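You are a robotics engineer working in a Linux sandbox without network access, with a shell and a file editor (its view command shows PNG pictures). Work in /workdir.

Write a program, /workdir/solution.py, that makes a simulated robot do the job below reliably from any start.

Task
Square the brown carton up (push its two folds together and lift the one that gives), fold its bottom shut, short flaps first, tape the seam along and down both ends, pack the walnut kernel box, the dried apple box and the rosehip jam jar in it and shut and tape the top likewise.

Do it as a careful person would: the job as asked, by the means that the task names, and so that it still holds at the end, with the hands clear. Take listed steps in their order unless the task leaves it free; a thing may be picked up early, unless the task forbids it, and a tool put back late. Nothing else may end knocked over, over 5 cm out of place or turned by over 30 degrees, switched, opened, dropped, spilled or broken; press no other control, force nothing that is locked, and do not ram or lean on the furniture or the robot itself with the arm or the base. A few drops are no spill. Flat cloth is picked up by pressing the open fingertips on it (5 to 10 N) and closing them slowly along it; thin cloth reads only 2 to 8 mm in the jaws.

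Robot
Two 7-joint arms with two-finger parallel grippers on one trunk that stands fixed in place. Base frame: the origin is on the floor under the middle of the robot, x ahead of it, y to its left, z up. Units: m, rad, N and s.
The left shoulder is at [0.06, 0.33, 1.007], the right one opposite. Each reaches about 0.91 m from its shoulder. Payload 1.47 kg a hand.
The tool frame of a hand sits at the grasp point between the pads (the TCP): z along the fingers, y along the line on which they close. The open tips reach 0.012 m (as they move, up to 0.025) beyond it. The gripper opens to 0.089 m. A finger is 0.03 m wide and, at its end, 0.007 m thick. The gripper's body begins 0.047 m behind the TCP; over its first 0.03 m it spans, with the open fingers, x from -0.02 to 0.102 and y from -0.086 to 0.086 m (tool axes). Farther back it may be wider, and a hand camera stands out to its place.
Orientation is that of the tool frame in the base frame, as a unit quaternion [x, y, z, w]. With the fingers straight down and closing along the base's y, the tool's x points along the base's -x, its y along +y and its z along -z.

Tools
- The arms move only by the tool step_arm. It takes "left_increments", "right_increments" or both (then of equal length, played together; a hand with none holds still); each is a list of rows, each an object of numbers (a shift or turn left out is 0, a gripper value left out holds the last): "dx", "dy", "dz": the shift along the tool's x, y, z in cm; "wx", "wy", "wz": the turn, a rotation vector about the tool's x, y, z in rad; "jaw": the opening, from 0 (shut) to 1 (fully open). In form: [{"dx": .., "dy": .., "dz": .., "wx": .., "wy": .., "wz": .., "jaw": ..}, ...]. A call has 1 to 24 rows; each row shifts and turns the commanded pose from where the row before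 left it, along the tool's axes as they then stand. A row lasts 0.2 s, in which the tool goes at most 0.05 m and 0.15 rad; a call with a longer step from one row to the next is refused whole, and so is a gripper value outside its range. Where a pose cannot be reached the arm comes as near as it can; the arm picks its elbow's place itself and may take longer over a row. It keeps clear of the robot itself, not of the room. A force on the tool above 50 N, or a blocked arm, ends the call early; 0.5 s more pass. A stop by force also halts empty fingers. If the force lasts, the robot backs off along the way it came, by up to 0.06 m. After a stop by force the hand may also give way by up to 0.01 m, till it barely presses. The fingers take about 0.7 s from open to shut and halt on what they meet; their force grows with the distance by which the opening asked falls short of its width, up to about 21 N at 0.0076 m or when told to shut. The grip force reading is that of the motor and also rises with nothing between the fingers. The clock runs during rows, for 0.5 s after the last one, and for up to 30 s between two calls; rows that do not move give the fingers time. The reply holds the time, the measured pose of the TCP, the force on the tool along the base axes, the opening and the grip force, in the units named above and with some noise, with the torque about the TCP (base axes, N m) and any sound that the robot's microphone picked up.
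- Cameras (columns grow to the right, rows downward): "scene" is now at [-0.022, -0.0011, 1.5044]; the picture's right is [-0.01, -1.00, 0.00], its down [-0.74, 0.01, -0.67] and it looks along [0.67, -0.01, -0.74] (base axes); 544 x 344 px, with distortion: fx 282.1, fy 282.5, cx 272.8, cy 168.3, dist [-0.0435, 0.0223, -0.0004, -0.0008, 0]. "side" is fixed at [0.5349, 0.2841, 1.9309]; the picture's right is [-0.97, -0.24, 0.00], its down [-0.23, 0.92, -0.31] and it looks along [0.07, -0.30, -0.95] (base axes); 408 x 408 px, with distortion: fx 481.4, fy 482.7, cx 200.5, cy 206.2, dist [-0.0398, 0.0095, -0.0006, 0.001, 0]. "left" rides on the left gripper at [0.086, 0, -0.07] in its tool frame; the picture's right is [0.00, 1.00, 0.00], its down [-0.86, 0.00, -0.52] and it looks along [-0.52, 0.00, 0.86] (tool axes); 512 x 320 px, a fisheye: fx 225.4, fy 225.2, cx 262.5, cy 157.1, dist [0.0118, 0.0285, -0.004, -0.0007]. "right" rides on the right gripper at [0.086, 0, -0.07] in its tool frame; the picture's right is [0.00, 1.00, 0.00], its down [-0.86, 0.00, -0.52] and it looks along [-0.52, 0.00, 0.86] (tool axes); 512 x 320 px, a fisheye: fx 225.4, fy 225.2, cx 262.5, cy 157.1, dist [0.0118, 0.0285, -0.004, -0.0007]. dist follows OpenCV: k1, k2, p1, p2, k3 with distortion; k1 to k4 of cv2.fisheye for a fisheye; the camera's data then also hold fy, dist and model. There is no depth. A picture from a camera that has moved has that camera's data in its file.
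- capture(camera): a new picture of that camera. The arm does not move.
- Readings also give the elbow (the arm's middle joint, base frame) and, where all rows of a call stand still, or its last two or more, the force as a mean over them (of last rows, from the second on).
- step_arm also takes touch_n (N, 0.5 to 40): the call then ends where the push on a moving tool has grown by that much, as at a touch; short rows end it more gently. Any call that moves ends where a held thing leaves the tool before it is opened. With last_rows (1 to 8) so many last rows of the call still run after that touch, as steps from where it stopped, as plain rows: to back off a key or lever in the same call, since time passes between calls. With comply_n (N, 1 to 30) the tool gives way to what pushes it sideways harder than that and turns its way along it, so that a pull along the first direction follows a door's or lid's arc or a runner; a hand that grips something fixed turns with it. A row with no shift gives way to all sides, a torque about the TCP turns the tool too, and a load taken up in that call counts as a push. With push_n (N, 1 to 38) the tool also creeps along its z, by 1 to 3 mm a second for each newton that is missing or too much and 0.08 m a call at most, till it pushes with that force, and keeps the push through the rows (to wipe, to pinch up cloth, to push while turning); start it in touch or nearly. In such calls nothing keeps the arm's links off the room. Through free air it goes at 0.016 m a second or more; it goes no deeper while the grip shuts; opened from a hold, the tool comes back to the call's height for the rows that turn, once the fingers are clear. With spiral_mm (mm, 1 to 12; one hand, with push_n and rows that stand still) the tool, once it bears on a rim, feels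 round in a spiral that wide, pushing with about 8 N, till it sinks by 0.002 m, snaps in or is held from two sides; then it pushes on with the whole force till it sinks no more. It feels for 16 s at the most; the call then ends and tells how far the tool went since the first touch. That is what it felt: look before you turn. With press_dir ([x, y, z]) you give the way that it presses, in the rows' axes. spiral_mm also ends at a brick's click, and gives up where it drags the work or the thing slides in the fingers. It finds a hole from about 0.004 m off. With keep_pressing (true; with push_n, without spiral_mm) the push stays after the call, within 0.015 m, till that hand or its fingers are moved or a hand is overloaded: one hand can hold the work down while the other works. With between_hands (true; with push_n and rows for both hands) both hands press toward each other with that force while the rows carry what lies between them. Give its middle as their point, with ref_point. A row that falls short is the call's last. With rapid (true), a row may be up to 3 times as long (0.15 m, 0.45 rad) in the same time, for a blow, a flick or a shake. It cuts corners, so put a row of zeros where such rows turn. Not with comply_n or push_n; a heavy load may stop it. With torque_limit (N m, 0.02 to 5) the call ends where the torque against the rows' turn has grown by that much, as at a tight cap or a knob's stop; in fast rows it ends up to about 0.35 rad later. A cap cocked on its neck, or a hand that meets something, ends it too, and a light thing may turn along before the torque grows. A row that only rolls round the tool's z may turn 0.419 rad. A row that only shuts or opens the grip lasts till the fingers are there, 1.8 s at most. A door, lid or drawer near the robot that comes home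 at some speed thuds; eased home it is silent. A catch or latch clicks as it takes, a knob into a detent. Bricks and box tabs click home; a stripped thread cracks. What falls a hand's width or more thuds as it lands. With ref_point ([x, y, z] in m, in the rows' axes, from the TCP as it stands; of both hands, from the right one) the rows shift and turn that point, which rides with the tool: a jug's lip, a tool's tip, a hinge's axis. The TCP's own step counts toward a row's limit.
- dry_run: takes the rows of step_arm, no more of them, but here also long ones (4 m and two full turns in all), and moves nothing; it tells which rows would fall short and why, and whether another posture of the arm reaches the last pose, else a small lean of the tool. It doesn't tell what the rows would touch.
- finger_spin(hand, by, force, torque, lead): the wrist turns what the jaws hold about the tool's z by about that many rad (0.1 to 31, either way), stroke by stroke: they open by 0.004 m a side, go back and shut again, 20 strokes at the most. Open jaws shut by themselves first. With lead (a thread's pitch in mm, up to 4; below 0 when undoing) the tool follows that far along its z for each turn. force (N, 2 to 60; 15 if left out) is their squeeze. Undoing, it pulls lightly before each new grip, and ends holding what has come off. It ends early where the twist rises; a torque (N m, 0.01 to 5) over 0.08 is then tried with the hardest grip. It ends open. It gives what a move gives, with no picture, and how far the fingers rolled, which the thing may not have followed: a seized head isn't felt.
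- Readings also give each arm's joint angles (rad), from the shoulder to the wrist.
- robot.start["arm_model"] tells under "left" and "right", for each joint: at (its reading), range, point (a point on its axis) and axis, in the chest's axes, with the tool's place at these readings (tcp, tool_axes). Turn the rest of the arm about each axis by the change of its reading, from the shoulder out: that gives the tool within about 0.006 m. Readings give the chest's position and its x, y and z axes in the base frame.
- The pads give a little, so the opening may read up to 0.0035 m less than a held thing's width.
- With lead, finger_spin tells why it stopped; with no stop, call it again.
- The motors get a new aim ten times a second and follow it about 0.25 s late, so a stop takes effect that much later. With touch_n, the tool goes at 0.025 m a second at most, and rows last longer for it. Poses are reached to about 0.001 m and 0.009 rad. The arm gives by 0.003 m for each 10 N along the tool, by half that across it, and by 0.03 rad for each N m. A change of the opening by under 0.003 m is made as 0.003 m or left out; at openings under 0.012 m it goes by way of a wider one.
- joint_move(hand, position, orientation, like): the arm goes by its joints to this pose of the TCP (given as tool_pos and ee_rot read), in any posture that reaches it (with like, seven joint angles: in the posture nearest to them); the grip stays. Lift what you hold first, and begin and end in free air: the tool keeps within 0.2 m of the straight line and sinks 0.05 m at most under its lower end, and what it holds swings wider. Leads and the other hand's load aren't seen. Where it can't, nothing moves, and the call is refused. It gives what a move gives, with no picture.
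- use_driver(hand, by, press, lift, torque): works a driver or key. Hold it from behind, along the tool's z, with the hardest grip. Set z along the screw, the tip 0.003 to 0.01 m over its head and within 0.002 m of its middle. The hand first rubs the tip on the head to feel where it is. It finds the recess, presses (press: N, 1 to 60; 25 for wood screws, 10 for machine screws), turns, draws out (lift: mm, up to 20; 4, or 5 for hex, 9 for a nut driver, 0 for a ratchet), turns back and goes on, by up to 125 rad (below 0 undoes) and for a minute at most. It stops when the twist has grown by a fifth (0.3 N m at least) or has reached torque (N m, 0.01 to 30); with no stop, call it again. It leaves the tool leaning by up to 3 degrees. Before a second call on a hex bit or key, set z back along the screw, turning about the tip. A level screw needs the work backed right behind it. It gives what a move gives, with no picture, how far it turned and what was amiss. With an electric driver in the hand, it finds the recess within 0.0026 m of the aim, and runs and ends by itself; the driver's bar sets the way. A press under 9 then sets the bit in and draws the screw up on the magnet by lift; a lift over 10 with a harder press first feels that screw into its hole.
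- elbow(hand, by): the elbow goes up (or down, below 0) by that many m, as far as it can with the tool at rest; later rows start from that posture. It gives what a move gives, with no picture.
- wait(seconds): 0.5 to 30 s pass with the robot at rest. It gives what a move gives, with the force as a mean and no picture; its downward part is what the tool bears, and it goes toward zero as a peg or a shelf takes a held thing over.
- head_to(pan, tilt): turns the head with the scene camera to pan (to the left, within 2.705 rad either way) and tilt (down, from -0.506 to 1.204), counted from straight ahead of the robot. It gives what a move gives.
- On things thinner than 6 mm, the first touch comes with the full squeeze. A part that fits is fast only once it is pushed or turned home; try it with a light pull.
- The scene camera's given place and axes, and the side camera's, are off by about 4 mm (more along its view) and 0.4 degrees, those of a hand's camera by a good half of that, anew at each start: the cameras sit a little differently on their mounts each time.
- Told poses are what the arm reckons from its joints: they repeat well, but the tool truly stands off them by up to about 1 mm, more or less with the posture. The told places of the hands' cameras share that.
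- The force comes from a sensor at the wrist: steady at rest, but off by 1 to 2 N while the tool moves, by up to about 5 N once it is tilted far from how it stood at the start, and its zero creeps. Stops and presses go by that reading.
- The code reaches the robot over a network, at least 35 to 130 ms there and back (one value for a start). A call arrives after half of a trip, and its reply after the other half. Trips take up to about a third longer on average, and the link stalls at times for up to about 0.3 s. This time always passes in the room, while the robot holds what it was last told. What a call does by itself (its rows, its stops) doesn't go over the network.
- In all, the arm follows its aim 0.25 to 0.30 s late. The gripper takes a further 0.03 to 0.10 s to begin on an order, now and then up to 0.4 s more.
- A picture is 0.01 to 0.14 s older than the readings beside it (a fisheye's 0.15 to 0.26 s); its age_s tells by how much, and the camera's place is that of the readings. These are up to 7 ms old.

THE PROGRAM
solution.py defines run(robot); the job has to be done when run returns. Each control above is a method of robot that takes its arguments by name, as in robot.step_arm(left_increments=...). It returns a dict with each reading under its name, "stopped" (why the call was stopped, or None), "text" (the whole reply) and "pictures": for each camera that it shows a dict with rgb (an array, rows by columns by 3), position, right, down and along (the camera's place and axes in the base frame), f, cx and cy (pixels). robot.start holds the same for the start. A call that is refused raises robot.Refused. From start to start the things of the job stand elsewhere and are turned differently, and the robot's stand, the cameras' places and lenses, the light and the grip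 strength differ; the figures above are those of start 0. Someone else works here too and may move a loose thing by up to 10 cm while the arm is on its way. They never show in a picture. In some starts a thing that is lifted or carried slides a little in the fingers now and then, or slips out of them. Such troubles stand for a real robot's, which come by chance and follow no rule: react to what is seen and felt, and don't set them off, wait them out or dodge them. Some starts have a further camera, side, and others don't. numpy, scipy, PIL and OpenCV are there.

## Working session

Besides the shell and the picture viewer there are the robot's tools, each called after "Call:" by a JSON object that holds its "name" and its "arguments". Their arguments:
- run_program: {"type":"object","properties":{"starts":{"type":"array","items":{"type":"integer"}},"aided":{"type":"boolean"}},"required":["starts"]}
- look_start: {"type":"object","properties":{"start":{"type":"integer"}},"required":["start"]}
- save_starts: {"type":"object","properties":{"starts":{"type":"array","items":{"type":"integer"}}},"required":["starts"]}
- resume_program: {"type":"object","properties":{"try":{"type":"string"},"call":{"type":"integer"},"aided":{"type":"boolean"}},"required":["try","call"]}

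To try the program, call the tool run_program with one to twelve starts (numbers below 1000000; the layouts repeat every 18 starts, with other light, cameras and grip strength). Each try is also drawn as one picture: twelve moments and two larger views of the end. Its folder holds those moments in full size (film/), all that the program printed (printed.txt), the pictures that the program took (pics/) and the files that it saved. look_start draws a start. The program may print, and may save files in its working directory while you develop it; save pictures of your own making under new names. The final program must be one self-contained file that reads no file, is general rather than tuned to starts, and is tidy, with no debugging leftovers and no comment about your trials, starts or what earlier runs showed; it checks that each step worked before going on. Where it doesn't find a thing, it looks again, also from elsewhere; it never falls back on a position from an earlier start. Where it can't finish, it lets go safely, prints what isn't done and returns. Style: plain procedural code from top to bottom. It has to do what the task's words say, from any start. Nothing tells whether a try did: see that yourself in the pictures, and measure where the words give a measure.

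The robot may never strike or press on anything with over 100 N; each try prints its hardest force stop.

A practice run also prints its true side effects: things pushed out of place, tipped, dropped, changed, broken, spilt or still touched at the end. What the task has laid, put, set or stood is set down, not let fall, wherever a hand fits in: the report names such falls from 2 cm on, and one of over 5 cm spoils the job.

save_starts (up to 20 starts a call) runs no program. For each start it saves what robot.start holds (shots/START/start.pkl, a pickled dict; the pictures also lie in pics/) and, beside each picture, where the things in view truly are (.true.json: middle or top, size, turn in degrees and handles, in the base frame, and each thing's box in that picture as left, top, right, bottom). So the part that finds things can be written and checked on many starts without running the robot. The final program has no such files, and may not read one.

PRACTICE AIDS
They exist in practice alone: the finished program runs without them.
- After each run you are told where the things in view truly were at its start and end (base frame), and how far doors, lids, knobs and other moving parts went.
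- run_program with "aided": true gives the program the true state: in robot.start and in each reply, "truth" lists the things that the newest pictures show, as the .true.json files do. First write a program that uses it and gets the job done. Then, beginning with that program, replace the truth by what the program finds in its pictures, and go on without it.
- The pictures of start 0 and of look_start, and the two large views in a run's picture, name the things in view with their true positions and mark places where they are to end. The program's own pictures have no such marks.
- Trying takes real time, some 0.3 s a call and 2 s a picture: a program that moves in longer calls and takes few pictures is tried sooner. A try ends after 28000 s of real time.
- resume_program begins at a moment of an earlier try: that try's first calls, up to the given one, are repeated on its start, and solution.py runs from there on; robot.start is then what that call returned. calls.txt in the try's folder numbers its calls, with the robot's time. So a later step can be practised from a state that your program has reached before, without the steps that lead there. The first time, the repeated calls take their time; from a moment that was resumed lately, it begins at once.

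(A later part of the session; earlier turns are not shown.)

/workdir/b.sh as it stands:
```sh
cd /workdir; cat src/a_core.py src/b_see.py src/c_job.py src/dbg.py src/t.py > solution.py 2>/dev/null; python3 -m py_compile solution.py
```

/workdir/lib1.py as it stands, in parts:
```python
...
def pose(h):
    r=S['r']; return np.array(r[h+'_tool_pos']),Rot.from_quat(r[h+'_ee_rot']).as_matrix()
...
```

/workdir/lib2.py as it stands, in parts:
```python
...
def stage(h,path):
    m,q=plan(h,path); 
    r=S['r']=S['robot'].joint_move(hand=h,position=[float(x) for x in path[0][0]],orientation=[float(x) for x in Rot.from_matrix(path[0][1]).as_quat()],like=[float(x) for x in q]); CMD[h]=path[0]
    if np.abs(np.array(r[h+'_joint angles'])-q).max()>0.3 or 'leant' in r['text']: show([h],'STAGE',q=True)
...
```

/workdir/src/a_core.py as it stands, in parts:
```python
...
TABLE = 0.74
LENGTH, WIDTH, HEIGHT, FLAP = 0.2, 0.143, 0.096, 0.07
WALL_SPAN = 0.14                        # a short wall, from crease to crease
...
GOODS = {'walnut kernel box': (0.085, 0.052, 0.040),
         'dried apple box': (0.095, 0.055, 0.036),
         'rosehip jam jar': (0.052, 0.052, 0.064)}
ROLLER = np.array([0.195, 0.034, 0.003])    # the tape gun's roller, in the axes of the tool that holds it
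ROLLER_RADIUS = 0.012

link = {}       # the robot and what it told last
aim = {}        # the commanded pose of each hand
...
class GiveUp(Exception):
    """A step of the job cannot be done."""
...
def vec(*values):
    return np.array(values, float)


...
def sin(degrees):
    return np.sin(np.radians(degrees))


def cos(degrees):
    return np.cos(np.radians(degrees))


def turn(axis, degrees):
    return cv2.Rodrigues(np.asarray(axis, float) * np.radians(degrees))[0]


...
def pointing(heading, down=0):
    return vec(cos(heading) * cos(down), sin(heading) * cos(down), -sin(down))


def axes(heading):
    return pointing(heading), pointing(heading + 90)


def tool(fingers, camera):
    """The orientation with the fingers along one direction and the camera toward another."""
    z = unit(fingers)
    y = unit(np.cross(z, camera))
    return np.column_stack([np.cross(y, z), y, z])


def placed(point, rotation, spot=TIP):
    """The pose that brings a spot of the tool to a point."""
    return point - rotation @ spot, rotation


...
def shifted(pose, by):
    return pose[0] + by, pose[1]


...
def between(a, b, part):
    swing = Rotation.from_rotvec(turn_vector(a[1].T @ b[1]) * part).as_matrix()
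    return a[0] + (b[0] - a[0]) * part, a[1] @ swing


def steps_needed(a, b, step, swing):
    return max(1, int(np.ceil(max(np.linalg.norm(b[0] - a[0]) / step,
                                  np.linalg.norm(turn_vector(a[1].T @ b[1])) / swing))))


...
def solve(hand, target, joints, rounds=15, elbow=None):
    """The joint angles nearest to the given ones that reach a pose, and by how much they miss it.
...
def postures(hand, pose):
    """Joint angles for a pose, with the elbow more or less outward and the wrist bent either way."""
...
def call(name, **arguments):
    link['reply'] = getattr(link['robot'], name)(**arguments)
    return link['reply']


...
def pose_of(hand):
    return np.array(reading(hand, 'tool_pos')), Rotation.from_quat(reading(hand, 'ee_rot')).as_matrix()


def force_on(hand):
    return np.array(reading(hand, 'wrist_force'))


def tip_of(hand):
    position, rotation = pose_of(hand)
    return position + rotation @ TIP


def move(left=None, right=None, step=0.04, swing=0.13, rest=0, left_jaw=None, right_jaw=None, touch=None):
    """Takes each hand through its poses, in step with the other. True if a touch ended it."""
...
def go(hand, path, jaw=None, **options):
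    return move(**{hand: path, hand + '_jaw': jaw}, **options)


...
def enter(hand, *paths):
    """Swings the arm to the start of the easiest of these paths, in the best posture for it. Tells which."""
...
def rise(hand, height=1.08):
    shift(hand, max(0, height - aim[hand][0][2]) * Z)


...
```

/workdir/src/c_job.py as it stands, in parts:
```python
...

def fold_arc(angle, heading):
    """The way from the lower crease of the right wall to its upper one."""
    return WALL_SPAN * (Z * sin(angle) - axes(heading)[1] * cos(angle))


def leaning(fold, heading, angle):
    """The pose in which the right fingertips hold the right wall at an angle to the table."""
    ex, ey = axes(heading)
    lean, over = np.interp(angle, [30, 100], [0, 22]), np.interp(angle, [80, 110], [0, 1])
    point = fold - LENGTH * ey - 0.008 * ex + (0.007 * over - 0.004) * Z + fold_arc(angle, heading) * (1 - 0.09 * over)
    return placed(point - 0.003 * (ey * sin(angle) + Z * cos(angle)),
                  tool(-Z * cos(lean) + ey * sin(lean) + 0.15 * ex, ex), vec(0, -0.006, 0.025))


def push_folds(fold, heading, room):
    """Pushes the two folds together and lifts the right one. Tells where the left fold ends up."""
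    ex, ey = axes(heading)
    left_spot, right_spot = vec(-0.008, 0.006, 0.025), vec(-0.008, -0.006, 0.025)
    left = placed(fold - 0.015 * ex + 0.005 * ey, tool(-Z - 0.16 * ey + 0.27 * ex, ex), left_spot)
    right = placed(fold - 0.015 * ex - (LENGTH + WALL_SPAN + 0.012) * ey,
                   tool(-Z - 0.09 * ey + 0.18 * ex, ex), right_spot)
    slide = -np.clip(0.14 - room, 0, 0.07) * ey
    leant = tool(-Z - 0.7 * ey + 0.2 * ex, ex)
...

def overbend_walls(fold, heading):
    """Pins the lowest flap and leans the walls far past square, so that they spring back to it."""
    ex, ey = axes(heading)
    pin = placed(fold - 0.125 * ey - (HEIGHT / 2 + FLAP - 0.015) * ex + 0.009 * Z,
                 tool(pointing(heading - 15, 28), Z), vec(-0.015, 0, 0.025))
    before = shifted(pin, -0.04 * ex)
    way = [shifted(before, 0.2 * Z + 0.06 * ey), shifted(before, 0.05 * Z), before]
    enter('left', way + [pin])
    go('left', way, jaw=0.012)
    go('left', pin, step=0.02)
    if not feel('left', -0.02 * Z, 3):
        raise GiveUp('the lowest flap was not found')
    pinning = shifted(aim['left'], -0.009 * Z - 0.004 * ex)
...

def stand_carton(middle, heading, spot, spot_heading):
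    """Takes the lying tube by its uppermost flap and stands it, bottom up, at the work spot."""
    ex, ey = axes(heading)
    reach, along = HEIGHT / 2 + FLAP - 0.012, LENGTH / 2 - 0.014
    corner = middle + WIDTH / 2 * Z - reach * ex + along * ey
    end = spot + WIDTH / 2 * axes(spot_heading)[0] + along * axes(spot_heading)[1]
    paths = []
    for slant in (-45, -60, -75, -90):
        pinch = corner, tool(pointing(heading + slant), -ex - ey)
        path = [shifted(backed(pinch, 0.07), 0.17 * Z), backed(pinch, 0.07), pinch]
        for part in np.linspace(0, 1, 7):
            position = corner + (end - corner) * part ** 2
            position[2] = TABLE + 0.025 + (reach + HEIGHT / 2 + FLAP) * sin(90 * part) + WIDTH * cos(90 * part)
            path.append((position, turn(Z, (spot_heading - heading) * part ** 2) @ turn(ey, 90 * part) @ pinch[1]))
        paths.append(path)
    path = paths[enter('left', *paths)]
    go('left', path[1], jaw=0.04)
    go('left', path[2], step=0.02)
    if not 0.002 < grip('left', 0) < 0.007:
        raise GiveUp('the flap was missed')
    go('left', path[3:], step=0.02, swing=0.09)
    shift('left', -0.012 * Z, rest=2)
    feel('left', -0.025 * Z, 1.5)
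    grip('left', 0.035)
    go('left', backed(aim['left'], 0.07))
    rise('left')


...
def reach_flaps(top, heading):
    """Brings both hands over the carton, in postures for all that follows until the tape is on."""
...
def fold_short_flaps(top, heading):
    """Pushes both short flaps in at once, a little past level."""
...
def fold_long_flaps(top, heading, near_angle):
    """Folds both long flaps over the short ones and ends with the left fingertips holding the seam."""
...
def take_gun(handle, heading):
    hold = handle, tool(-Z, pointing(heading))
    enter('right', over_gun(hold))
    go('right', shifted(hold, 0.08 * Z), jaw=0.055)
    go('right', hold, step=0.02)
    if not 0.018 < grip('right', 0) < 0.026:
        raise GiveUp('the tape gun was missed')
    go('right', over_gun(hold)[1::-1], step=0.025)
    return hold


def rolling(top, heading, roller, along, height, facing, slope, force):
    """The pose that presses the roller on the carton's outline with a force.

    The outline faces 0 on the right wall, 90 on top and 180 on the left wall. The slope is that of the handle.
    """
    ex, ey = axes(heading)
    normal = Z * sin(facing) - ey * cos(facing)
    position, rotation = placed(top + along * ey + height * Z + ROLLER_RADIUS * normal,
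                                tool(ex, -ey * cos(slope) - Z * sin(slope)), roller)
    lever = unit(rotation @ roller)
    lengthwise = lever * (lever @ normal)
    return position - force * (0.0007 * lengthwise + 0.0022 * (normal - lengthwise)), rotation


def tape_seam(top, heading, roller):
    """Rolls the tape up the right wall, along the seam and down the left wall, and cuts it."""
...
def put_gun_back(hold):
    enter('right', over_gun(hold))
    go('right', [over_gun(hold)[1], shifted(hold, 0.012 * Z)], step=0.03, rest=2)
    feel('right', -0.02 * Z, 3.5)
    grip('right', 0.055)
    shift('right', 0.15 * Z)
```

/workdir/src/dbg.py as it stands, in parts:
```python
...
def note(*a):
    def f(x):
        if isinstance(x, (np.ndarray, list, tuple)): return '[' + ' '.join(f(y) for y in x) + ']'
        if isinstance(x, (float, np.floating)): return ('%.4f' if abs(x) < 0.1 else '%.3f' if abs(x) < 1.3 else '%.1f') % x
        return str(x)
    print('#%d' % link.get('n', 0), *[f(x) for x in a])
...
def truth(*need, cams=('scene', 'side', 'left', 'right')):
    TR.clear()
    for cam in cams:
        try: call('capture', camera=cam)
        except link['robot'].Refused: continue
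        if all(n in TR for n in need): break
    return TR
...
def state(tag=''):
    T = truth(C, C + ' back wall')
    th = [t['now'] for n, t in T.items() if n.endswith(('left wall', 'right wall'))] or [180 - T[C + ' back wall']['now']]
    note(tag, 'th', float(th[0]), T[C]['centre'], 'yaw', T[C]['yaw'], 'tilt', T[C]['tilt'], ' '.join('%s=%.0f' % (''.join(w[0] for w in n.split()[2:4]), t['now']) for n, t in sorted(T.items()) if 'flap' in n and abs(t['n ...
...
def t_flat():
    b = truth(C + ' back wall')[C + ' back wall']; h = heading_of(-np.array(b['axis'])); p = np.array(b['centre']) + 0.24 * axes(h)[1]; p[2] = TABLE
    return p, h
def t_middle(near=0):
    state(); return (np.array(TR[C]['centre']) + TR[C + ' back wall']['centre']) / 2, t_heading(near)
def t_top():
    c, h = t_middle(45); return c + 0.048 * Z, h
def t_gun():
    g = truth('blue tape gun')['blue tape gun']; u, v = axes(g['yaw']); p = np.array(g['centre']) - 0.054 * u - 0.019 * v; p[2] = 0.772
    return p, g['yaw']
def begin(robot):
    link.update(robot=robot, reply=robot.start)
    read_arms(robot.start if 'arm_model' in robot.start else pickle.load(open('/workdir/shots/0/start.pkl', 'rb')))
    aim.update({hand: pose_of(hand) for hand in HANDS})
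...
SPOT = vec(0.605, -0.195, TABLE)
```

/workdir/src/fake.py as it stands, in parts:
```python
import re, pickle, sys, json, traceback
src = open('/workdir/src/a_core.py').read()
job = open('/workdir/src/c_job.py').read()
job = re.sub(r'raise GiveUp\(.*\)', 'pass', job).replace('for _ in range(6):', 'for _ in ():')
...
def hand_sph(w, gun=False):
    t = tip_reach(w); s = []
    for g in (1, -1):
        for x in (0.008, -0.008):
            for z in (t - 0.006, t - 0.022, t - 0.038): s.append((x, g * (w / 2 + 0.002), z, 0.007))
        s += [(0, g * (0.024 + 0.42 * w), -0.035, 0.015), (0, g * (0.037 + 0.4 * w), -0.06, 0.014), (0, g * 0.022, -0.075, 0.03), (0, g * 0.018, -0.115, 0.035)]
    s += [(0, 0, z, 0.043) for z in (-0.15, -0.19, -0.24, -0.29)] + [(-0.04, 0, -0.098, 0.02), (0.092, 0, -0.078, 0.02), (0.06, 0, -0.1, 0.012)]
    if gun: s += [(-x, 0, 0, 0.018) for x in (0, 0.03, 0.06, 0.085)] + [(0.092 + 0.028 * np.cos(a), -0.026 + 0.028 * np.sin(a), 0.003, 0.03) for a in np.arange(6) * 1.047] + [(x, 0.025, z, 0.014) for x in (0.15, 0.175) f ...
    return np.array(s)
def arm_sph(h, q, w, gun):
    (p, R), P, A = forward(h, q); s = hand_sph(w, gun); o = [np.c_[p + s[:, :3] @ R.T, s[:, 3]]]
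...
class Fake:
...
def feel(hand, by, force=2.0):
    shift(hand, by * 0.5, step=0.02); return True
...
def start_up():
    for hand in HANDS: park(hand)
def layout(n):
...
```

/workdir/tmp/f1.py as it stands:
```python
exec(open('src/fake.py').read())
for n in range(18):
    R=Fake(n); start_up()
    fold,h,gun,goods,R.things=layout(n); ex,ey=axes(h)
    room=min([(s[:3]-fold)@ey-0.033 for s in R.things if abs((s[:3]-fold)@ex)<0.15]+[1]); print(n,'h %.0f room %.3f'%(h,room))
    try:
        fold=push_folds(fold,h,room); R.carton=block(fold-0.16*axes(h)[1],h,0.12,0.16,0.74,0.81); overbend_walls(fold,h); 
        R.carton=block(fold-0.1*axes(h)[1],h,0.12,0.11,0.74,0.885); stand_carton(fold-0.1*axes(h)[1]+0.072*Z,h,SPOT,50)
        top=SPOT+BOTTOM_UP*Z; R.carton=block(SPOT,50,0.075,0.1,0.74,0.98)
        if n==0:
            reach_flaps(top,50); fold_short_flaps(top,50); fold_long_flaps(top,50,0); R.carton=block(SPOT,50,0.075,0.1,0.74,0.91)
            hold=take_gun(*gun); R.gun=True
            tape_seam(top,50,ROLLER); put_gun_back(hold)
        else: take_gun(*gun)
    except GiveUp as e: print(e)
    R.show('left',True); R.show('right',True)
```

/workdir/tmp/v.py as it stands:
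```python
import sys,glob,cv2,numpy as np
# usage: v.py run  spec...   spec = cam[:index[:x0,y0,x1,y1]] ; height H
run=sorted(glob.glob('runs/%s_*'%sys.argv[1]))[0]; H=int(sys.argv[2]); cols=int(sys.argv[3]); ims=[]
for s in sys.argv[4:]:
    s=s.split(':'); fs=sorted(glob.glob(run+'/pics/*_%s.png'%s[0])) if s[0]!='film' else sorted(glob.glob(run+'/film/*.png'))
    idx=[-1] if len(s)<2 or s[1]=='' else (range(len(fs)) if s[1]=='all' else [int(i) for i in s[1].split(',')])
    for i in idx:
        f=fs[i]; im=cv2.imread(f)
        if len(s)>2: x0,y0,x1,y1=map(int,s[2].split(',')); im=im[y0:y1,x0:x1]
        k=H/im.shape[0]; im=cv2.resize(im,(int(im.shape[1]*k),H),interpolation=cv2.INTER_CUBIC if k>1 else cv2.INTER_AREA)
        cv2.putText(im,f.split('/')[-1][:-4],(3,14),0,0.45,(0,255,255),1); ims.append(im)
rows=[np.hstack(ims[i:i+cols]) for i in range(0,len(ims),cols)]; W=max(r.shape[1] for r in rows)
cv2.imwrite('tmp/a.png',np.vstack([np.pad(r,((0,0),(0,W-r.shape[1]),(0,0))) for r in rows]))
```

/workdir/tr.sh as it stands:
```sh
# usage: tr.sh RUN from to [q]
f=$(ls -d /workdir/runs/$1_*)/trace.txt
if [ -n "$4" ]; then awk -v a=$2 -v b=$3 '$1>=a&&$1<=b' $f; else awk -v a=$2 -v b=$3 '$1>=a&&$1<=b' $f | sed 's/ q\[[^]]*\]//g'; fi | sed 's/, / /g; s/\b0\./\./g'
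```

```bash
cd /workdir && cat > tmp/f2.py <<'E'
exec(open('src/fake.py').read())
def trace(hand,joints,path):
    for last,target in zip(path[:1]+path,path):
        count=steps_needed(last,target,0.04,0.2)
        for i in range(count):
            joints,miss=solve(hand,between(last,target,(i+1)/count),joints)
        print('   ',np.round(joints,2),'%.4f'%miss)
for n in (1,8,13):
    R=Fake(n); start_up()
    fold,h,gun,goods,R.things=layout(n); ex,ey=axes(h)
    room=min([(s[:3]-fold)@ey-0.033 for s in R.things if abs((s[:3]-fold)@ex)<0.15]+[1]); print(n,'h %.0f room %.3f'%(h,room),fold)
    left_spot=vec(-0.008,0.006,0.025)
    left = placed(fold - 0.015 * ex + 0.005 * ey, tool(-Z - 0.16 * ey + 0.27 * ex, ex), left_spot)
    slide = -np.clip(0.14 - room, 0, 0.07) * ey
    leant = tool(-Z - 0.7 * ey + 0.2 * ex, ex)
    path=[shifted(left, 0.2 * Z - 0.04 * ex), left, (left[0] + slide, leant)]
    for j in list(postures('left',path[0]))[:3]:
        print(' p'); trace('left',j,path)
E
python3 tmp/f2.py
```

```text
1 h 23 room 0.102 [ 0.616 -0.16   0.74 ]
 p
    [ 0.67  0.69  0.26  1.17 -0.41  1.1   1.43] 0.0000
    [ 0.64  0.97  0.19  1.25 -0.5   0.73  1.5 ] 0.0000
    [ 0.48  1.    0.29  1.45 -0.49  0.12  1.49] 0.0000
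 p
    [ 0.47  0.76  0.63  1.15 -0.68  1.18  1.55] 0.0000
    [ 0.45  1.04  0.5   1.22 -0.83  0.83  1.64] 0.0000
    [ 0.32  1.07  0.5   1.39 -0.94  0.22  1.78] 0.0001
 p
    [ 0.32  0.88  0.97  1.12 -0.97  1.3   1.64] 0.0001
    [ 0.3   1.15  0.82  1.2  -1.14  0.98  1.73] 0.0000
    [ 0.14  1.21  0.81  1.35 -1.35  0.4   1.93] 0.0001
8 h 28 room 1.000 [ 0.585 -0.179  0.74 ]
 p
    [ 0.75  0.7   0.26  1.13 -0.44  1.16  1.58] 0.0000
    [ 0.71  0.96  0.18  1.27 -0.53  0.76  1.66] 0.0000
    [ 0.63  0.85  0.1   1.67 -0.63 -0.01  1.84] 0.0000
 p
    [ 0.55  0.77  0.62  1.11 -0.7   1.24  1.69] 0.0001
    [ 0.51  1.02  0.5   1.24 -0.85  0.87  1.8 ] 0.0000
    [ 0.43  0.9   0.32  1.6  -1.15  0.11  2.21] 0.0000
 p
    [ 0.4   0.89  0.96  1.09 -0.98  1.36  1.78] 0.0000
    [ 0.35  1.14  0.82  1.22 -1.16  1.02  1.89] 0.0000
    [ 0.14  1.05  0.74  1.56 -1.55  0.37  2.33] 0.0000
13 h 18 room 0.025 [ 0.621 -0.098  0.74 ]
 p
    [ 0.48  0.5   0.35  1.49 -0.4   0.95  1.3 ] 0.0000
    [ 0.49  0.84  0.23  1.52 -0.54  0.58  1.39] 0.0000
    [ 0.32  1.    0.43  1.51 -0.47  0.12  1.27] 0.0001
 p
    [ 0.18  0.61  0.78  1.46 -0.68  1.05  1.44] 0.0000
    [ 0.24  0.93  0.58  1.48 -0.92  0.72  1.57] 0.0000
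    [ 0.16  1.1   0.64  1.45 -0.96  0.24  1.58] 0.0000
 p
    [-0.01  0.78  1.13  1.44 -0.97  1.19  1.56] 0.0001
    [ 0.06  1.07  0.89  1.45 -1.22  0.9   1.67] 0.0000
    [-0.    1.25  0.92  1.41 -1.34  0.42  1.73] 0.0000
```

```bash
cd /workdir && python3 - <<'E'
s=open('src/c_job.py').read()
a=s.index('def push_folds'); b=s.index('def overbend_walls')
s=s[:a]+'''def push_folds(fold, heading, goods):
    """Pushes the two folds together and lifts the right one.

    On the way the carton is turned square to the table and slid clear of the goods. Tells where its left fold ends up.
    """
    ex, ey = axes(heading)
    middle = fold - (LENGTH + WALL_SPAN) / 2 * ey
    end = middle + (LENGTH + WALL_SPAN) / 2 * Y
    room = min([place[1] - 0.045 - end[1] for place in goods if abs(place[0] - end[0]) < 0.17], default=1)
    slide = -np.clip(0.14 - room, 0, 0.07) * Y

    def carried(pose, part=1):
        swing = turn(Z, -heading * part)
        return middle + swing @ (pose[0] - middle) + slide * part, swing @ pose[1]

    left_spot, right_spot = vec(-0.008, 0.006, 0.025), vec(-0.008, -0.006, 0.025)
    left = placed(fold - 0.015 * ex + 0.005 * ey, tool(-Z - 0.16 * ey + 0.27 * ex, ex), left_spot)
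    right = placed(fold - 0.015 * ex - (LENGTH + WALL_SPAN + 0.012) * ey,
                   tool(-Z - 0.09 * ey + 0.18 * ex, ex), right_spot)
    leant = tool(-Z - 0.7 * Y + 0.2 * X, X)
    enter('left', [shifted(left, 0.2 * Z - 0.04 * ex), left, carried(left), (carried(left)[0], leant)])
    enter('right', [shifted(right, 0.2 * Z - 0.04 * ex), right, leaning(end + slide, 85), leaning(end + slide, 135)])
    move([shifted(left, 0.1 * Z), shifted(left, 0.02 * Z)], [shifted(right, 0.1 * Z), shifted(right, 0.02 * Z)],
         left_jaw=0, right_jaw=0, rest=1)
    if not feel('left', -0.026 * Z) or tip_of('left')[2] > TABLE + 0.008:
        raise GiveUp('the left fingertips did not get down beside the fold')
    if feel('right', -0.0135 * Z) or not feel('right', 0.04 * ey, 4):
        raise GiveUp('the right fingertips did not find the fold')
    left, right = aim['left'], aim['right']

    def squeezed(angle, squeeze):
        part = np.clip((angle - 14) / 38, 0, 1)
        lift = turn(Z, heading) @ (fold_arc(angle) - fold_arc(2))
        return carried(shifted(left, -squeeze / 2 * ey), part), carried(shifted(right, lift + squeeze / 2 * ey), part)

    stages = [squeezed(*stage) for stage in ((3, 0.012), (5, 0.024), (8, 0.032), (14, 0.03), (22, 0.018),
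                                             (32, 0.01), (42, 0.007), (52, 0.005))]
    move([stage[0] for stage in stages], [stage[1] for stage in stages], step=0.006, rest=3)
    if not 2 < (force_on('left') - force_on('right'))[1] / 2 < 14:
        raise GiveUp('the fold did not give')
    go('left', placed(aim['left'][0] + aim['left'][1] @ left_spot + 0.004 * Z, leant, left_spot))
    go('right', [squeezed(angle, 0.004)[1] for angle in (62, 72, 80, 85)], step=0.01, rest=1)
    go('right', [squeezed(angle, 0.004)[1] for angle in (70, 55)], step=0.015)
    go('right', [shifted(aim['right'], fold_arc(angle) - fold_arc(55) - 0.002 * Y) for angle in (40, 25)], step=0.015)
    position, rotation = pose_of('left')
    move(shifted(aim['left'], 0.02 * Y + 0.1 * Z), shifted(aim['right'], -0.015 * Y))
    rise('left')
    return vec(end[0], (position + rotation @ left_spot)[1], TABLE)


'''+s[b:]
s=s.replace('''def fold_arc(angle, heading):
    """The way from the lower crease of the right wall to its upper one."""
    return WALL_SPAN * (Z * sin(angle) - axes(heading)[1] * cos(angle))''','''def fold_arc(angle):
    """The way from the lower crease of the right wall to its upper one."""
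    return WALL_SPAN * (Z * sin(angle) - Y * cos(angle))''')
a=s.index('def leaning'); b=s.index('def push_folds')
s=s[:a]+'''def leaning(fold, angle):
    """The pose in which the right fingertips hold the right wall at an angle to the table."""
    lean, over = np.interp(angle, [30, 100], [0, 22]), np.interp(angle, [80, 110], [0, 1])
    point = fold - LENGTH * Y - 0.008 * X + (0.007 * over - 0.004) * Z + fold_arc(angle) * (1 - 0.09 * over)
    return placed(point - 0.003 * (Y * sin(angle) + Z * cos(angle)),
                  tool(-Z * cos(lean) + Y * sin(lean) + 0.15 * X, X), vec(0, -0.006, 0.025))


'''+s[b:]
a=s.index('def overbend_walls'); b=s.index('def stand_carton')
o=s[a:b].replace('(fold, heading)','(fold)').replace('    ex, ey = axes(heading)\n','').replace('fold, heading, ','fold, ').replace('heading - 15','-15').replace('* ey','* Y').replace('* ex','* X')
s=s[:a]+o+s[b:]
open('src/c_job.py','w').write(s)
s=open('tmp/f1.py').read()
s=s.replace("""    room=min([(s[:3]-fold)@ey-0.033 for s in R.things if abs((s[:3]-fold)@ex)<0.15]+[1]); print(n,'h %.0f room %.3f'%(h,room))
""","    print(n,'h %.0f'%h,end=' ')\n").replace("push_folds(fold,h,room);","push_folds(fold,h,[g[0] for g in goods.values()]); h=0; print(fold);").replace("overbend_walls(fold,h)","overbend_walls(fold)")
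open('tmp/f1.py','w').write(s)
E
sed -n '/^def overbend/,/^def stand/p' src/c_job.py | head -14; time python3 tmp/f1.py 2>&1 | cut -c1-170 | head -120
```

```text
def overbend_walls(fold):
    """Pins the lowest flap and leans the walls far past square, so that they spring back to it."""
    pin = placed(fold - 0.125 * Y - (HEIGHT / 2 + FLAP - 0.015) * X + 0.009 * Z,
                 tool(pointing(-15, 28), Z), vec(-0.015, 0, 0.025))
    before = shifted(pin, -0.04 * X)
    way = [shifted(before, 0.2 * Z + 0.06 * Y), shifted(before, 0.05 * Z), before]
    enter('left', way + [pin])
    go('left', way, jaw=0.012)
    go('left', pin, step=0.02)
    if not feel('left', -0.02 * Z, 3):
        raise GiveUp('the lowest flap was not found')
    pinning = shifted(aim['left'], -0.009 * Z - 0.004 * X)
    move(pinning, shifted(leaning(fold, 23), -0.014 * Y), step=0.01, rest=3)
    zero = force_on('right')
0 h 0 [ 0.674 -0.097  0.74 ]
  enter left 0 0.21 [-0.2  0.5  1.2  2.5  0.3 -1.2 -0.6]
 fold_long_fl:195 l 0.3 1.0 0.9 2.2 0.2 -1.5 -0.7 el 0.29 0.21 1.15 phi 42  lim=0.164(j6)
 tape_seam:268 r -0.9 0.8 1.1 1.2 1.0 0.8 1.6 el 0.24 -0.48 1.19 phi 42  swing=0.009
 tape_seam:289 r -2.1 0.6 2.7 2.8 2.8 0.7 -0.9 el 0.02 -0.44 1.28 phi 16  gap=0.014
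 put_gun_back:306 r -0.9 0.6 0.8 1.2 -0.4 1.5 -0.2 el 0.21 -0.46 1.23 phi 25  swing=0.005
1 h 23   enter left 0 -0.04 [ 0.7  0.7  0.3  1.2 -0.4  1.1  1.4]
the left hand cannot reach its work
2 h -0 [ 0.674 -0.041  0.74 ]
3 h 12 [ 0.657 -0.133  0.74 ]
4 h 6 [ 0.65  -0.091  0.74 ]
5 h -0 [ 0.674 -0.063  0.74 ]
6 h 5 [ 0.674 -0.135  0.74 ]
7 h 5 [ 0.668 -0.075  0.74 ]
8 h 28 [ 0.665 -0.194  0.74 ]
  enter right 0 -2.80 [-0.5  1.   0.1  0.4 -0.1  1.8 -0.8]
the right hand cannot reach its work
 - l -1.3 0.2 0.8 1.7 -0.2 1.5 -0.4 el 0.13 0.42 1.28 phi 12  trunk=0.108
9 h -7 [ 0.655 -0.116  0.74 ]
10 h -19 [ 0.643 -0.094  0.74 ]
11 h 9 [ 0.681 -0.044  0.74 ]
 - l -1.3 0.2 0.8 1.7 -0.2 1.5 -0.4 el 0.13 0.42 1.28 phi 12  trunk=0.129
12 h -3 [ 0.649 -0.164  0.74 ]
13 h 18 [ 0.674 -0.157  0.74 ]
14 h 1 [ 0.647 -0.089  0.74 ]
 push_folds:42 l -0.2 1.0 0.9 1.6 -1.2 0.8 1.2 el 0.33 0.34 1.13 phi 44  things=0.004
 push_folds:55 l 0.0 1.1 0.9 1.4 -1.2 0.9 1.2 el 0.34 0.29 1.10 phi 46  things=0.006
15 h 11 [ 0.638 -0.162  0.74 ]
16 h 6 [ 0.635 -0.159  0.74 ]
17 h 6 [ 0.67  -0.117  0.74 ]
real	0m25.436s
user	0m25.472s
sys	0m0.062s
```

```bash
cd /workdir && cat > tmp/f3.py <<'E'
exec(open('src/fake.py').read())
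for n in range(18):
    fold,h,gun,goods,sp=layout(n); ex,ey=axes(h)
    print(n,'h %.0f'%h,fold[:2],'gun',gun[0][:2],gun[1],'r %.3f'%np.hypot(gun[0][0]-0.06,gun[0][1]+0.33),' '.join('(%.2f %.2f %d)'%(c[0],c[1],y) for c,y in goods.values()))
E
python3 tmp/f3.py; cat tmp/lay.py | head -20
```

```text
0 h 0 [ 0.674 -0.08 ] gun [ 0.666 -0.569] 0 r 0.651 (0.63 0.18 -15) (0.60 0.09 -10) (0.65 0.27 -5)
1 h 23 [ 0.616 -0.16 ] gun [ 0.666 -0.569] 0 r 0.651 (0.69 0.06 137) (0.75 0.13 142) (0.63 -0.01 147)
2 h -0 [ 0.674 -0.03 ] gun [ 0.665 -0.479] 0.0 r 0.623 (0.60 0.24 0) (0.60 0.14 5) (0.60 0.33 10)
3 h 12 [ 0.621 -0.126] gun [ 0.666 -0.569] 0 r 0.651 (0.76 0.14 -5) (0.75 0.05 0) (0.76 0.24 5)
4 h 6 [ 0.633 -0.095] gun [ 0.666 -0.569] 0 r 0.651 (0.71 0.20 2) (0.71 0.10 7) (0.70 0.29 12)
5 h -0 [ 0.674 -0.03 ] gun [ 0.665 -0.479] 0.0 r 0.623 (0.73 0.19 -136) (0.67 0.25 -130) (0.80 0.12 -126)
6 h 5 [ 0.659 -0.069] gun [ 0.645 -0.52 ] 4.0 r 0.615 (0.72 0.14 174) (0.73 0.23 180) (0.71 0.05 -176)
7 h 5 [ 0.653 -0.078] gun [ 0.666 -0.569] 0 r 0.651 (0.82 0.16 102) (0.91 0.18 108) (0.73 0.14 112)
8 h 28 [ 0.585 -0.179] gun [ 0.686 -0.665] 18.0 r 0.709 (0.71 0.07 35) (0.77 -0.01 40) (0.66 0.14 45)
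9 h -7 [ 0.676 -0.12 ] gun [ 0.666 -0.569] 0 r 0.651 (0.78 0.16 -14) (0.76 0.07 -9) (0.80 0.25 -4)
10 h -19 [ 0.699 -0.107] gun [ 0.669 -0.561] -13.0 r 0.652 (0.66 0.13 -82) (0.57 0.11 -76) (0.76 0.14 -72)
11 h 9 [ 0.654 -0.034] gun [ 0.666 -0.569] 0 r 0.651 (0.70 0.22 -149) (0.65 0.30 -144) (0.74 0.14 -139)
12 h -3 [ 0.659 -0.098] gun [ 0.633 -0.528] -6.0 r 0.607 (0.71 0.03 -99) (0.62 0.05 -94) (0.80 0.02 -89)
13 h 18 [ 0.621 -0.098] gun [ 0.666 -0.569] 0 r 0.651 (0.71 0.09 -12) (0.69 -0.01 -6) (0.73 0.18 -2)
14 h 1 [ 0.644 -0.022] gun [ 0.666 -0.569] 0 r 0.651 (0.65 0.15 -28) (0.61 0.07 -22) (0.69 0.23 -18)
15 h 11 [ 0.606 -0.098] gun [ 0.666 -0.569] 0 r 0.651 (0.77 0.10 -26) (0.73 0.02 -20) (0.81 0.19 -15)
16 h 6 [ 0.618 -0.093] gun [ 0.666 -0.569] 0 r 0.651 (0.77 0.09 13) (0.80 -0.01 19) (0.75 0.18 23)
17 h 6 [ 0.653 -0.051] gun [ 0.656 -0.577] 18.0 r 0.645 (0.70 0.09 114) (0.79 0.13 119) (0.62 0.06 124)
import sys; sys.path.insert(0,"/workdir")
from kin import *
ims=[]
for s in range(18):
    st=pickle.load(open('shots/%d/start.pkl'%s,'rb')); pic=st['pictures']['side']
    im=ortho(pic,[0,0,0.74],[0,-1,0],[1,0,0],(-0.45,0.8),(0.4,1.12),res=0.0035,grid=0)
    for x in (0.5,0.6,0.7,0.8,0.9):
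        for y in np.arange(-0.4,0.71,0.1): cv2.circle(im,(int((y+0.45)/0.0035),int((1.12-x)/0.0035)),1,(0,255,0) if abs(y)>0.01 else (0,0,255),-1)
    cv2.putText(im,str(s),(3,14),0,0.5,(0,255,255),2); ims.append(im)
ims+=[ims[0]*0]*2
cv2.imwrite('tmp/a.png',np.vstack([np.hstack(ims[i:i+4]) for i in range(0,20,4)]))
```

```bash
cd /workdir && python3 - <<'E'
s=open('src/c_job.py').read()
s=s.replace("""    slide = -np.clip(0.14 - room, 0, 0.07) * Y
""","""    slide = vec(0.65 - end[0], -np.clip(0.125 - room, 0, 0.07), 0)
""").replace("return vec(end[0], (position","return vec(end[0] + slide[0], (position")
s=s.replace("hold = handle, tool(-Z, pointing(heading))","hold = handle, tool(-Z, pointing(heading)) @ turn(Y, GUN_TILT)")
s=s.replace("(normal - lengthwise)), rotation","(normal - lengthwise)), rotation @ turn(Y, GUN_TILT)")
open('src/c_job.py','w').write(s)
s=open('src/a_core.py').read()
s=s.replace("""ROLLER = np.array([0.195, 0.034, 0.003])    # the tape gun's roller, in the axes of the tool that holds it
""","""GUN_TILT = 12                           # the fingers lean toward the tape gun's head by this angle
ROLLER = np.array([0.195, 0.034, 0.003])    # the gun's roller from the grasp point: ahead, to the right, down
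""")
open('src/a_core.py','w').write(s)
s=open('src/fake.py').read()
s=s.replace("    if gun: s += [(-x","    n0 = len(s)\n    if gun: s += [(-x").replace("    return np.array(s)\ndef arm_sph","    s = np.array(s); s[n0:, :3] = s[n0:, :3] @ turn(Y, GUN_TILT)\n    return s\ndef arm_sph")
open('src/fake.py','w').write(s)
E
time python3 tmp/f1.py 2>&1 | cut -c1-170 | head -120
```

```text
0 h 0 [ 0.65  -0.083  0.74 ]
  enter left 0 0.21 [-0.2  0.5  1.2  2.5  0.3 -1.2 -0.6]
  enter right 0 0.24 [-0.9  1.   1.3  1.1  0.3  0.8  2.1]
 fold_long_fl:195 l 0.3 1.0 0.9 2.2 0.2 -1.5 -0.7 el 0.29 0.21 1.15 phi 42  lim=0.164(j6)
 tape_seam:268 r -0.9 1.0 1.3 1.1 0.3 0.8 2.1 el 0.25 -0.49 1.16 phi 60  swing=0.014
 tape_seam:289 r -1.1 0.4 1.9 2.9 0.2 -1.1 1.7 el 0.15 -0.40 1.28 phi 23  gap=0.014
 tape_seam:293 r -0.4 0.6 1.2 2.9 0.1 -1.5 1.7 el 0.24 -0.34 1.24 phi 31  lim=0.185(j6)
1 h 23 [ 0.65  -0.176  0.74 ]
2 h -0 [ 0.65  -0.028  0.74 ]
3 h 12 [ 0.65 -0.12  0.74]
4 h 6 [ 0.65  -0.091  0.74 ]
5 h -0 [ 0.65  -0.048  0.74 ]
6 h 5 [ 0.65 -0.12  0.74]
7 h 5 [ 0.65  -0.075  0.74 ]
8 h 28 [ 0.65  -0.179  0.74 ]
 - l -1.3 0.2 0.8 1.7 -0.2 1.5 -0.4 el 0.13 0.42 1.28 phi 12  trunk=0.108
9 h -7 [ 0.65  -0.116  0.74 ]
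10 h -19 [ 0.65  -0.094  0.74 ]
11 h 9 [ 0.65 -0.03  0.74]
 - l -1.3 0.2 0.8 1.7 -0.2 1.5 -0.4 el 0.13 0.42 1.28 phi 12  trunk=0.129
12 h -3 [ 0.65  -0.149  0.74 ]
13 h 18 [ 0.65  -0.157  0.74 ]
14 h 1 [ 0.65  -0.089  0.74 ]
 push_folds:42 l -0.2 1.0 0.9 1.6 -1.2 0.8 1.2 el 0.33 0.34 1.13 phi 44  things=0.004
 push_folds:55 l 0.0 1.1 0.9 1.4 -1.2 0.9 1.2 el 0.34 0.29 1.10 phi 47  things=0.006
15 h 11 [ 0.65 -0.15  0.74]
16 h 6 [ 0.65  -0.159  0.74 ]
17 h 6 [ 0.65  -0.111  0.74 ]
real	0m26.476s
user	0m26.538s
sys	0m0.096s
```

```bash
cd /workdir && cat >> src/dbg.py <<'E'
def t_goods():
    T = truth(*GOODS); return {k: (np.array(T[k]['centre']), T[k]['yaw']) for k in GOODS if k in T}
def guarded(f):
    def run(robot):
        begin(robot)
        try: f(robot)
        except GiveUp as e: note('GIVEUP', e)
        try: state('end')
        except KeyError: pass
    return run
E
cat > src/t.py <<'E'
@guarded
def run(robot):
    start_up()
    fold, h = t_flat()
    fold = push_folds(fold, h, [g[0] for g in t_goods().values()]); note('fold', fold)
    overbend_walls(fold)
    stand_carton(*t_middle(), SPOT, 50)
    top, h = t_top(); note('top', top, h)
    reach_flaps(top, h); fold_short_flaps(top, h)
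    top, h = t_top(); note('top', top, h)
    fold_long_flaps(top, h, 0)
    top, h = t_top(); note('top', top, h)
    hold = take_gun(*t_gun()); note('gun')
    tape_seam(top, h, ROLLER); state('taped')
    put_gun_back(hold)
E
sh b.sh
```

```text
(no output)
```

Call:
{"name": "run_program", "arguments": {"starts": [8], "aided": true}}

```text
start 8: the program crashed; ended at 14 s after 11 calls; force stops 0; side effects: none; picture: runs/042_start8/film.png
truly, at the start (base frame, m): brown carton middle [0.632, -0.267, 0.742], turned -62.0 degrees; walnut kernel box middle [0.71, 0.066, 0.769], turned 35.0 degrees; brown carton inside top [0.594, -0.286, 0.813], turned -62.0 degrees; dried apple box middle [0.765, -0.012, 0.767], turned 40.0 degrees; rosehip jam jar middle [0.658, 0.142, 0.781], turned 45.0 degrees; brown carton left bottom flap middle [0.547, -0.277, 0.748], turned to 0.0 degrees (shut 90.0, open 0.0); brown carton front bottom flap middle [0.557, -0.306, 0.742], turned to 0.0 degrees (shut 90.0, open 0.0); brown carton back bottom flap middle [0.622, -0.43, 0.751], turned to 0.0 degrees (shut 90.0, open 0.0); brown carton left wall middle [0.618, -0.24, 0.748], turned to 2.0 degrees (shut 90.0, open 0.0); brown carton back wall middle [0.697, -0.391, 0.751], turned to 178.0 degrees (shut 90.0, open 0.0); brown carton left top flap middle [0.688, -0.203, 0.748], turned to 0.0 degrees (shut 90.0, open 0.0); brown carton front top flap middle [0.706, -0.228, 0.742], turned to 0.0 degrees (shut 90.0, open 0.0); brown carton back top flap middle [0.771, -0.352, 0.751], turned to 0.0 degrees (shut 90.0, open 0.0); blue tape gun middle [0.731, -0.63, 0.769], turned 18.0 degrees
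truly, at the end (base frame, m): brown carton middle [0.632, -0.267, 0.742], turned -62.0 degrees; walnut kernel box middle [0.71, 0.066, 0.769], turned 35.0 degrees; brown carton inside top [0.594, -0.286, 0.813], turned -62.0 degrees; dried apple box middle [0.765, -0.012, 0.767], turned 40.0 degrees; rosehip jam jar middle [0.658, 0.142, 0.781], turned 45.0 degrees; brown carton back bottom flap middle [0.622, -0.43, 0.751], turned to 0.0 degrees (shut 90.0, open 0.0); brown carton right bottom flap middle [0.64, -0.454, 0.744], turned to -0.0 degrees (shut 90.0, open 0.0); blue tape gun middle [0.731, -0.63, 0.769], turned 18.0 degrees; brown carton front bottom flap middle [0.557, -0.306, 0.742], turned to 0.0 degrees (shut 90.0, open 0.0); brown carton back wall middle [0.697, -0.391, 0.751], turned to 178.0 degrees (shut 90.0, open 0.0); brown carton left bottom flap middle [0.547, -0.277, 0.748], turned to 0.0 degrees (shut 90.0, open 0.0)
truly, parts that move: brown carton left bottom flap turns from 90 (shut) to 0 (open) degrees: 0 at the start, 0 to 0 on the way, 0 at the end; brown carton front bottom flap turns from 90 (shut) to 0 (open) degrees: 0 at the start, 0 to 0 on the way, 0 at the end; brown carton back bottom flap turns from 90 (shut) to 0 (open) degrees: 0 at the start, 0 to 0 on the way, 0 at the end; brown carton left wall turns from 90 (shut) to 0 (open) degrees: 2 at the start, 2 to 2 on the way, 2 at the end; brown carton back wall turns from 90 (shut) to 0 (open) degrees: 178 at the start, 178 to 178 on the way, 178 at the end; brown carton left top flap turns from 90 (shut) to 0 (open) degrees: 0 at the start, 0 to 0 on the way, 0 at the end; brown carton front top flap turns from 90 (shut) to 0 (open) degrees: 0 at the start, 0 to 0 on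 the way, 0 at the end; brown carton back top flap turns from 90 (shut) to 0 (open) degrees: 0 at the start, 0 to 0 on the way, 0 at the end
#11 enter left 0 0.557 [0.541 0.767 0.619 1.120 -0.702 1.230 1.7]
Traceback (most recent call last):
  File "solution.py", line 710, in run
    try: f(robot)
         ~^^^^^^^
  File "solution.py", line 719, in run
    fold = push_folds(fold, h, [g[0] for g in t_goods().values()]); note('fold', fold)
  File "solution.py", line 374, in push_folds
    enter('left', [shifted(left, 0.2 * Z - 0.04 * ex), left, carried(left), (carried(left)[0], leant)])
    ~~~~~^^^^^^^^^^^^^^^^^^^^^^^^^^^^^^^^^^^^^^^^^^^^^^^^^^^^^^^^^^^^^^^^^^^^^^^^^^^^^^^^^^^^^^^^^^^^^^
  File "solution.py", line 325, in enter
    swing_to(hand, joints)
    ~~~~~~~~^^^^^^^^^^^^^^
  File "solution.py", line 306, in swing_to
    start = np.array(reading(hand, 'joint angles'))
                     ~~~~~~~^^^^^^^^^^^^^^^^^^^^^^
  File "solution.py", line 212, in reading
    return link['reply'][hand + '_' + name]
           ~~~~~~~~~~~~~^^^^^^^^^^^^^^^^^^^
KeyError: 'left_joint angles'
```

```bash
cd /workdir && python3 - <<'E'
s=open('src/a_core.py').read()
s=s.replace("""    link['reply'] = getattr(link['robot'], name)(**arguments)
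    return link['reply']
""","""    reply = getattr(link['robot'], name)(**arguments)
    if name != 'capture':
        link['reply'] = reply
    return reply
""")
open('src/a_core.py','w').write(s)
E
sh b.sh
```

```text
(no output)
```

Call:
{"name": "run_program", "arguments": {"starts": [8], "aided": true}}

```text
start 8: the program ran to its end; ended at 97 s after 54 calls; force stops 0; side effects: none; picture: runs/043_start8/film.png
truly, at the start (base frame, m): brown carton middle [0.632, -0.267, 0.742], turned -62.0 degrees; walnut kernel box middle [0.71, 0.066, 0.769], turned 35.0 degrees; brown carton inside top [0.594, -0.286, 0.813], turned -62.0 degrees; dried apple box middle [0.765, -0.012, 0.767], turned 40.0 degrees; rosehip jam jar middle [0.658, 0.142, 0.781], turned 45.0 degrees; brown carton left bottom flap middle [0.547, -0.277, 0.748], turned to 0.0 degrees (shut 90.0, open 0.0); brown carton front bottom flap middle [0.557, -0.306, 0.742], turned to 0.0 degrees (shut 90.0, open 0.0); brown carton back bottom flap middle [0.622, -0.43, 0.751], turned to 0.0 degrees (shut 90.0, open 0.0); brown carton left wall middle [0.618, -0.24, 0.748], turned to 2.0 degrees (shut 90.0, open 0.0); brown carton back wall middle [0.697, -0.391, 0.751], turned to 178.0 degrees (shut 90.0, open 0.0); brown carton left top flap middle [0.688, -0.203, 0.748], turned to 0.0 degrees (shut 90.0, open 0.0); brown carton front top flap middle [0.706, -0.228, 0.742], turned to 0.0 degrees (shut 90.0, open 0.0); brown carton back top flap middle [0.771, -0.352, 0.751], turned to 0.0 degrees (shut 90.0, open 0.0); blue tape gun middle [0.731, -0.63, 0.769], turned 18.0 degrees
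truly, at the end (base frame, m): brown carton middle [0.658, -0.285, 0.742], turned -89.0 degrees; walnut kernel box middle [0.71, 0.066, 0.769], turned 35.0 degrees; brown carton inside top [0.616, -0.285, 0.814], turned -89.0 degrees; dried apple box middle [0.765, -0.012, 0.767], turned 40.0 degrees; rosehip jam jar middle [0.658, 0.142, 0.781], turned 45.0 degrees; brown carton left bottom flap middle [0.577, -0.207, 0.81], turned to 0.5 degrees (shut 90.0, open 0.0); brown carton left wall middle [0.657, -0.206, 0.81], turned to 70.8 degrees (shut 90.0, open 0.0); brown carton back bottom flap middle [0.575, -0.331, 0.878], turned to 0.0 degrees (shut 90.0, open 0.0); brown carton front bottom flap middle [0.574, -0.285, 0.742], turned to -0.0 degrees (shut 90.0, open 0.0); brown carton back wall middle [0.659, -0.33, 0.878], turned to 109.2 degrees (shut 90.0, open 0.0); brown carton left top flap middle [0.737, -0.205, 0.81], turned to 0.0 degrees (shut 90.0, open 0.0); brown carton right bottom flap middle [0.579, -0.41, 0.809], turned to -0.0 degrees (shut 90.0, open 0.0); brown carton back top flap middle [0.742, -0.33, 0.878], turned to 0.0 degrees (shut 90.0, open 0.0); brown carton right wall middle [0.659, -0.409, 0.809], turned to 70.8 degrees (shut 90.0, open 0.0); brown carton front top flap middle [0.742, -0.284, 0.742], turned to 0.1 degrees (shut 90.0, open 0.0); produce board middle [0.712, 0.064, 0.744], turned 35.0 degrees
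truly, parts that move: brown carton left bottom flap turns from 90 (shut) to 0 (open) degrees: 0 at the start, 0 to 0.5 on the way, 0.5 at the end; brown carton front bottom flap turns from 90 (shut) to 0 (open) degrees: 0 at the start, 0 to 0.2 on the way, -0 at the end; brown carton back bottom flap turns from 90 (shut) to 0 (open) degrees: 0 at the start, 0 to 0 on the way, 0 at the end; brown carton left wall turns from 90 (shut) to 0 (open) degrees: 2 at the start, 2 to 135 on the way, 70.8 at the end; brown carton back wall turns from 90 (shut) to 0 (open) degrees: 178 at the start, 45 to 178 on the way, 109.2 at the end; brown carton left top flap turns from 90 (shut) to 0 (open) degrees: 0 at the start, 0 to 0 on the way, 0 at the end; brown carton front top flap turns from 90 (shut) to 0 (open) degrees: 0 at the start, 0 to 0.1 on the way, 0.1 at the end; brown carton back top flap turns from 90 (shut) to 0 (open) degrees: 0 at the start, 0 to 0 on the way, 0 at the end
#11 enter left 0 0.557 [0.541 0.767 0.619 1.120 -0.702 1.230 1.7]
#14 enter right 0 0.873 [-0.951 0.818 1.053 1.289 -0.706 1.215 -0.427]
#27 fold [0.650 -0.178 0.740]
#27 enter left 0 0.825 [0.266 0.813 1.126 1.7 -2.0 1.198 1.8]
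#46  th 87.4 [0.648 -0.277 0.742] yaw -89.0 tilt 0 
#46 enter left 1 0.625 [-0.248 0.823 1.149 2.2 -0.272 -0.910 -2.2]
#53 GIVEUP the flap was missed
#54 end th 70.8 [0.658 -0.285 0.742] yaw -89.0 tilt 0
```

```bash
cd /workdir && sh tr.sh 043 45 54 q; python3 tmp/v.py 043 300 3 film:8,9,10 left:-1 side:-1; ls runs/043_start8/pics runs/043_start8/film
```

```text
45 t84 overbend_walls:434/park:338 | [.463 -.24 1.023] F[1.0 1.9 -3.5] w0.0120 q[.3 .7 1.2 1.7 -1.8 1.2 1.8] | [.447 -.602 .996] F[-.4 -.1 .0] w0.0000 q[-1.3 .2 .8 1.7 -.2 1.5 -.4]
47 t87 stand_carton:452 | [.37 -.259 .932] F[-1.0 1.5 -1.5] w0.0120 q[.2 .7 1.1 1.8 -1.4 .6 .8] | [.447 -.602 .996] F[-.4 .0 .1] w0.0000 q[-1.3 .2 .8 1.7 -.2 1.5 -.4]
48 t88 stand_carton:452 | [.32 -.272 .958] F[-3.0 .8 -.2] w0.0120 q[.0 .7 1.1 2.0 -1.0 .1 -.2] | [.447 -.602 .996] F[-.2 -.2 .0] w0.0000 q[-1.3 .2 .8 1.7 -.2 1.5 -.4]
49 t90 stand_carton:452 | [.38 -.247 1.026] F[-4.3 .5 -1.3] w0.0120 q[-.1 .8 1.1 2.1 -.7 -.4 -1.1] | [.447 -.602 .996] F[-.2 .0 .0] w0.0000 q[-1.3 .2 .8 1.7 -.2 1.5 -.4]
50 t92 stand_carton:452 | [.504 -.136 1.055] F[-2.5 1.0 -2.4] w0.0120 q[-.2 .8 1.1 2.2 -.3 -.9 -2.1] | [.447 -.602 .996] F[-.1 -.1 .0] w0.0000 q[-1.3 .2 .8 1.7 -.2 1.5 -.4]
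51 t94 stand_carton:453 | [.504 -.135 .884] F[-2.7 1.2 -2.8] w0.0400 q[-.0 1.2 .8 2.1 -.5 -1.1 -2.2] | [.447 -.602 .996] F[-.2 -.2 -.1] w0.0000 q[-1.3 .2 .8 1.7 -.2 1.5 -.4]
52 t95 stand_carton:454 | [.54 -.196 .885] F[-3.1 .8 -2.6] w0.0400 q[.1 1.3 .9 1.8 -.5 -1.0 -2.2] | [.447 -.602 .996] F[-.1 -.2 -.1] w0.0000 q[-1.3 .2 .8 1.7 -.2 1.5 -.4]
53 t97 stand_carton:455 | [.54 -.196 .885] F[-2.9 1.2 -2.9] w0.0000 q[.1 1.3 .9 1.8 -.5 -1.0 -2.2] | [.447 -.602 .996] F[-.1 -.2 -.2] w0.0000 q[-1.3 .2 .8 1.7 -.2 1.5 -.4]
runs/043_start8/film:
00_0s.png
01_13s.png
02_14s.png
03_20s.png
04_36s.png
05_50s.png
06_55s.png
07_68s.png
08_82s.png
09_90s.png
10_97s.png
11_97s.png

runs/043_start8/pics:
000_left.json
000_left.png
000_right.json
000_right.png
000_scene.json
000_scene.png
000_side.json
000_side.png
012_scene.json
012_scene.png
013_scene.json
013_scene.png
058_scene.json
058_scene.png
068_scene.json
068_scene.png
```

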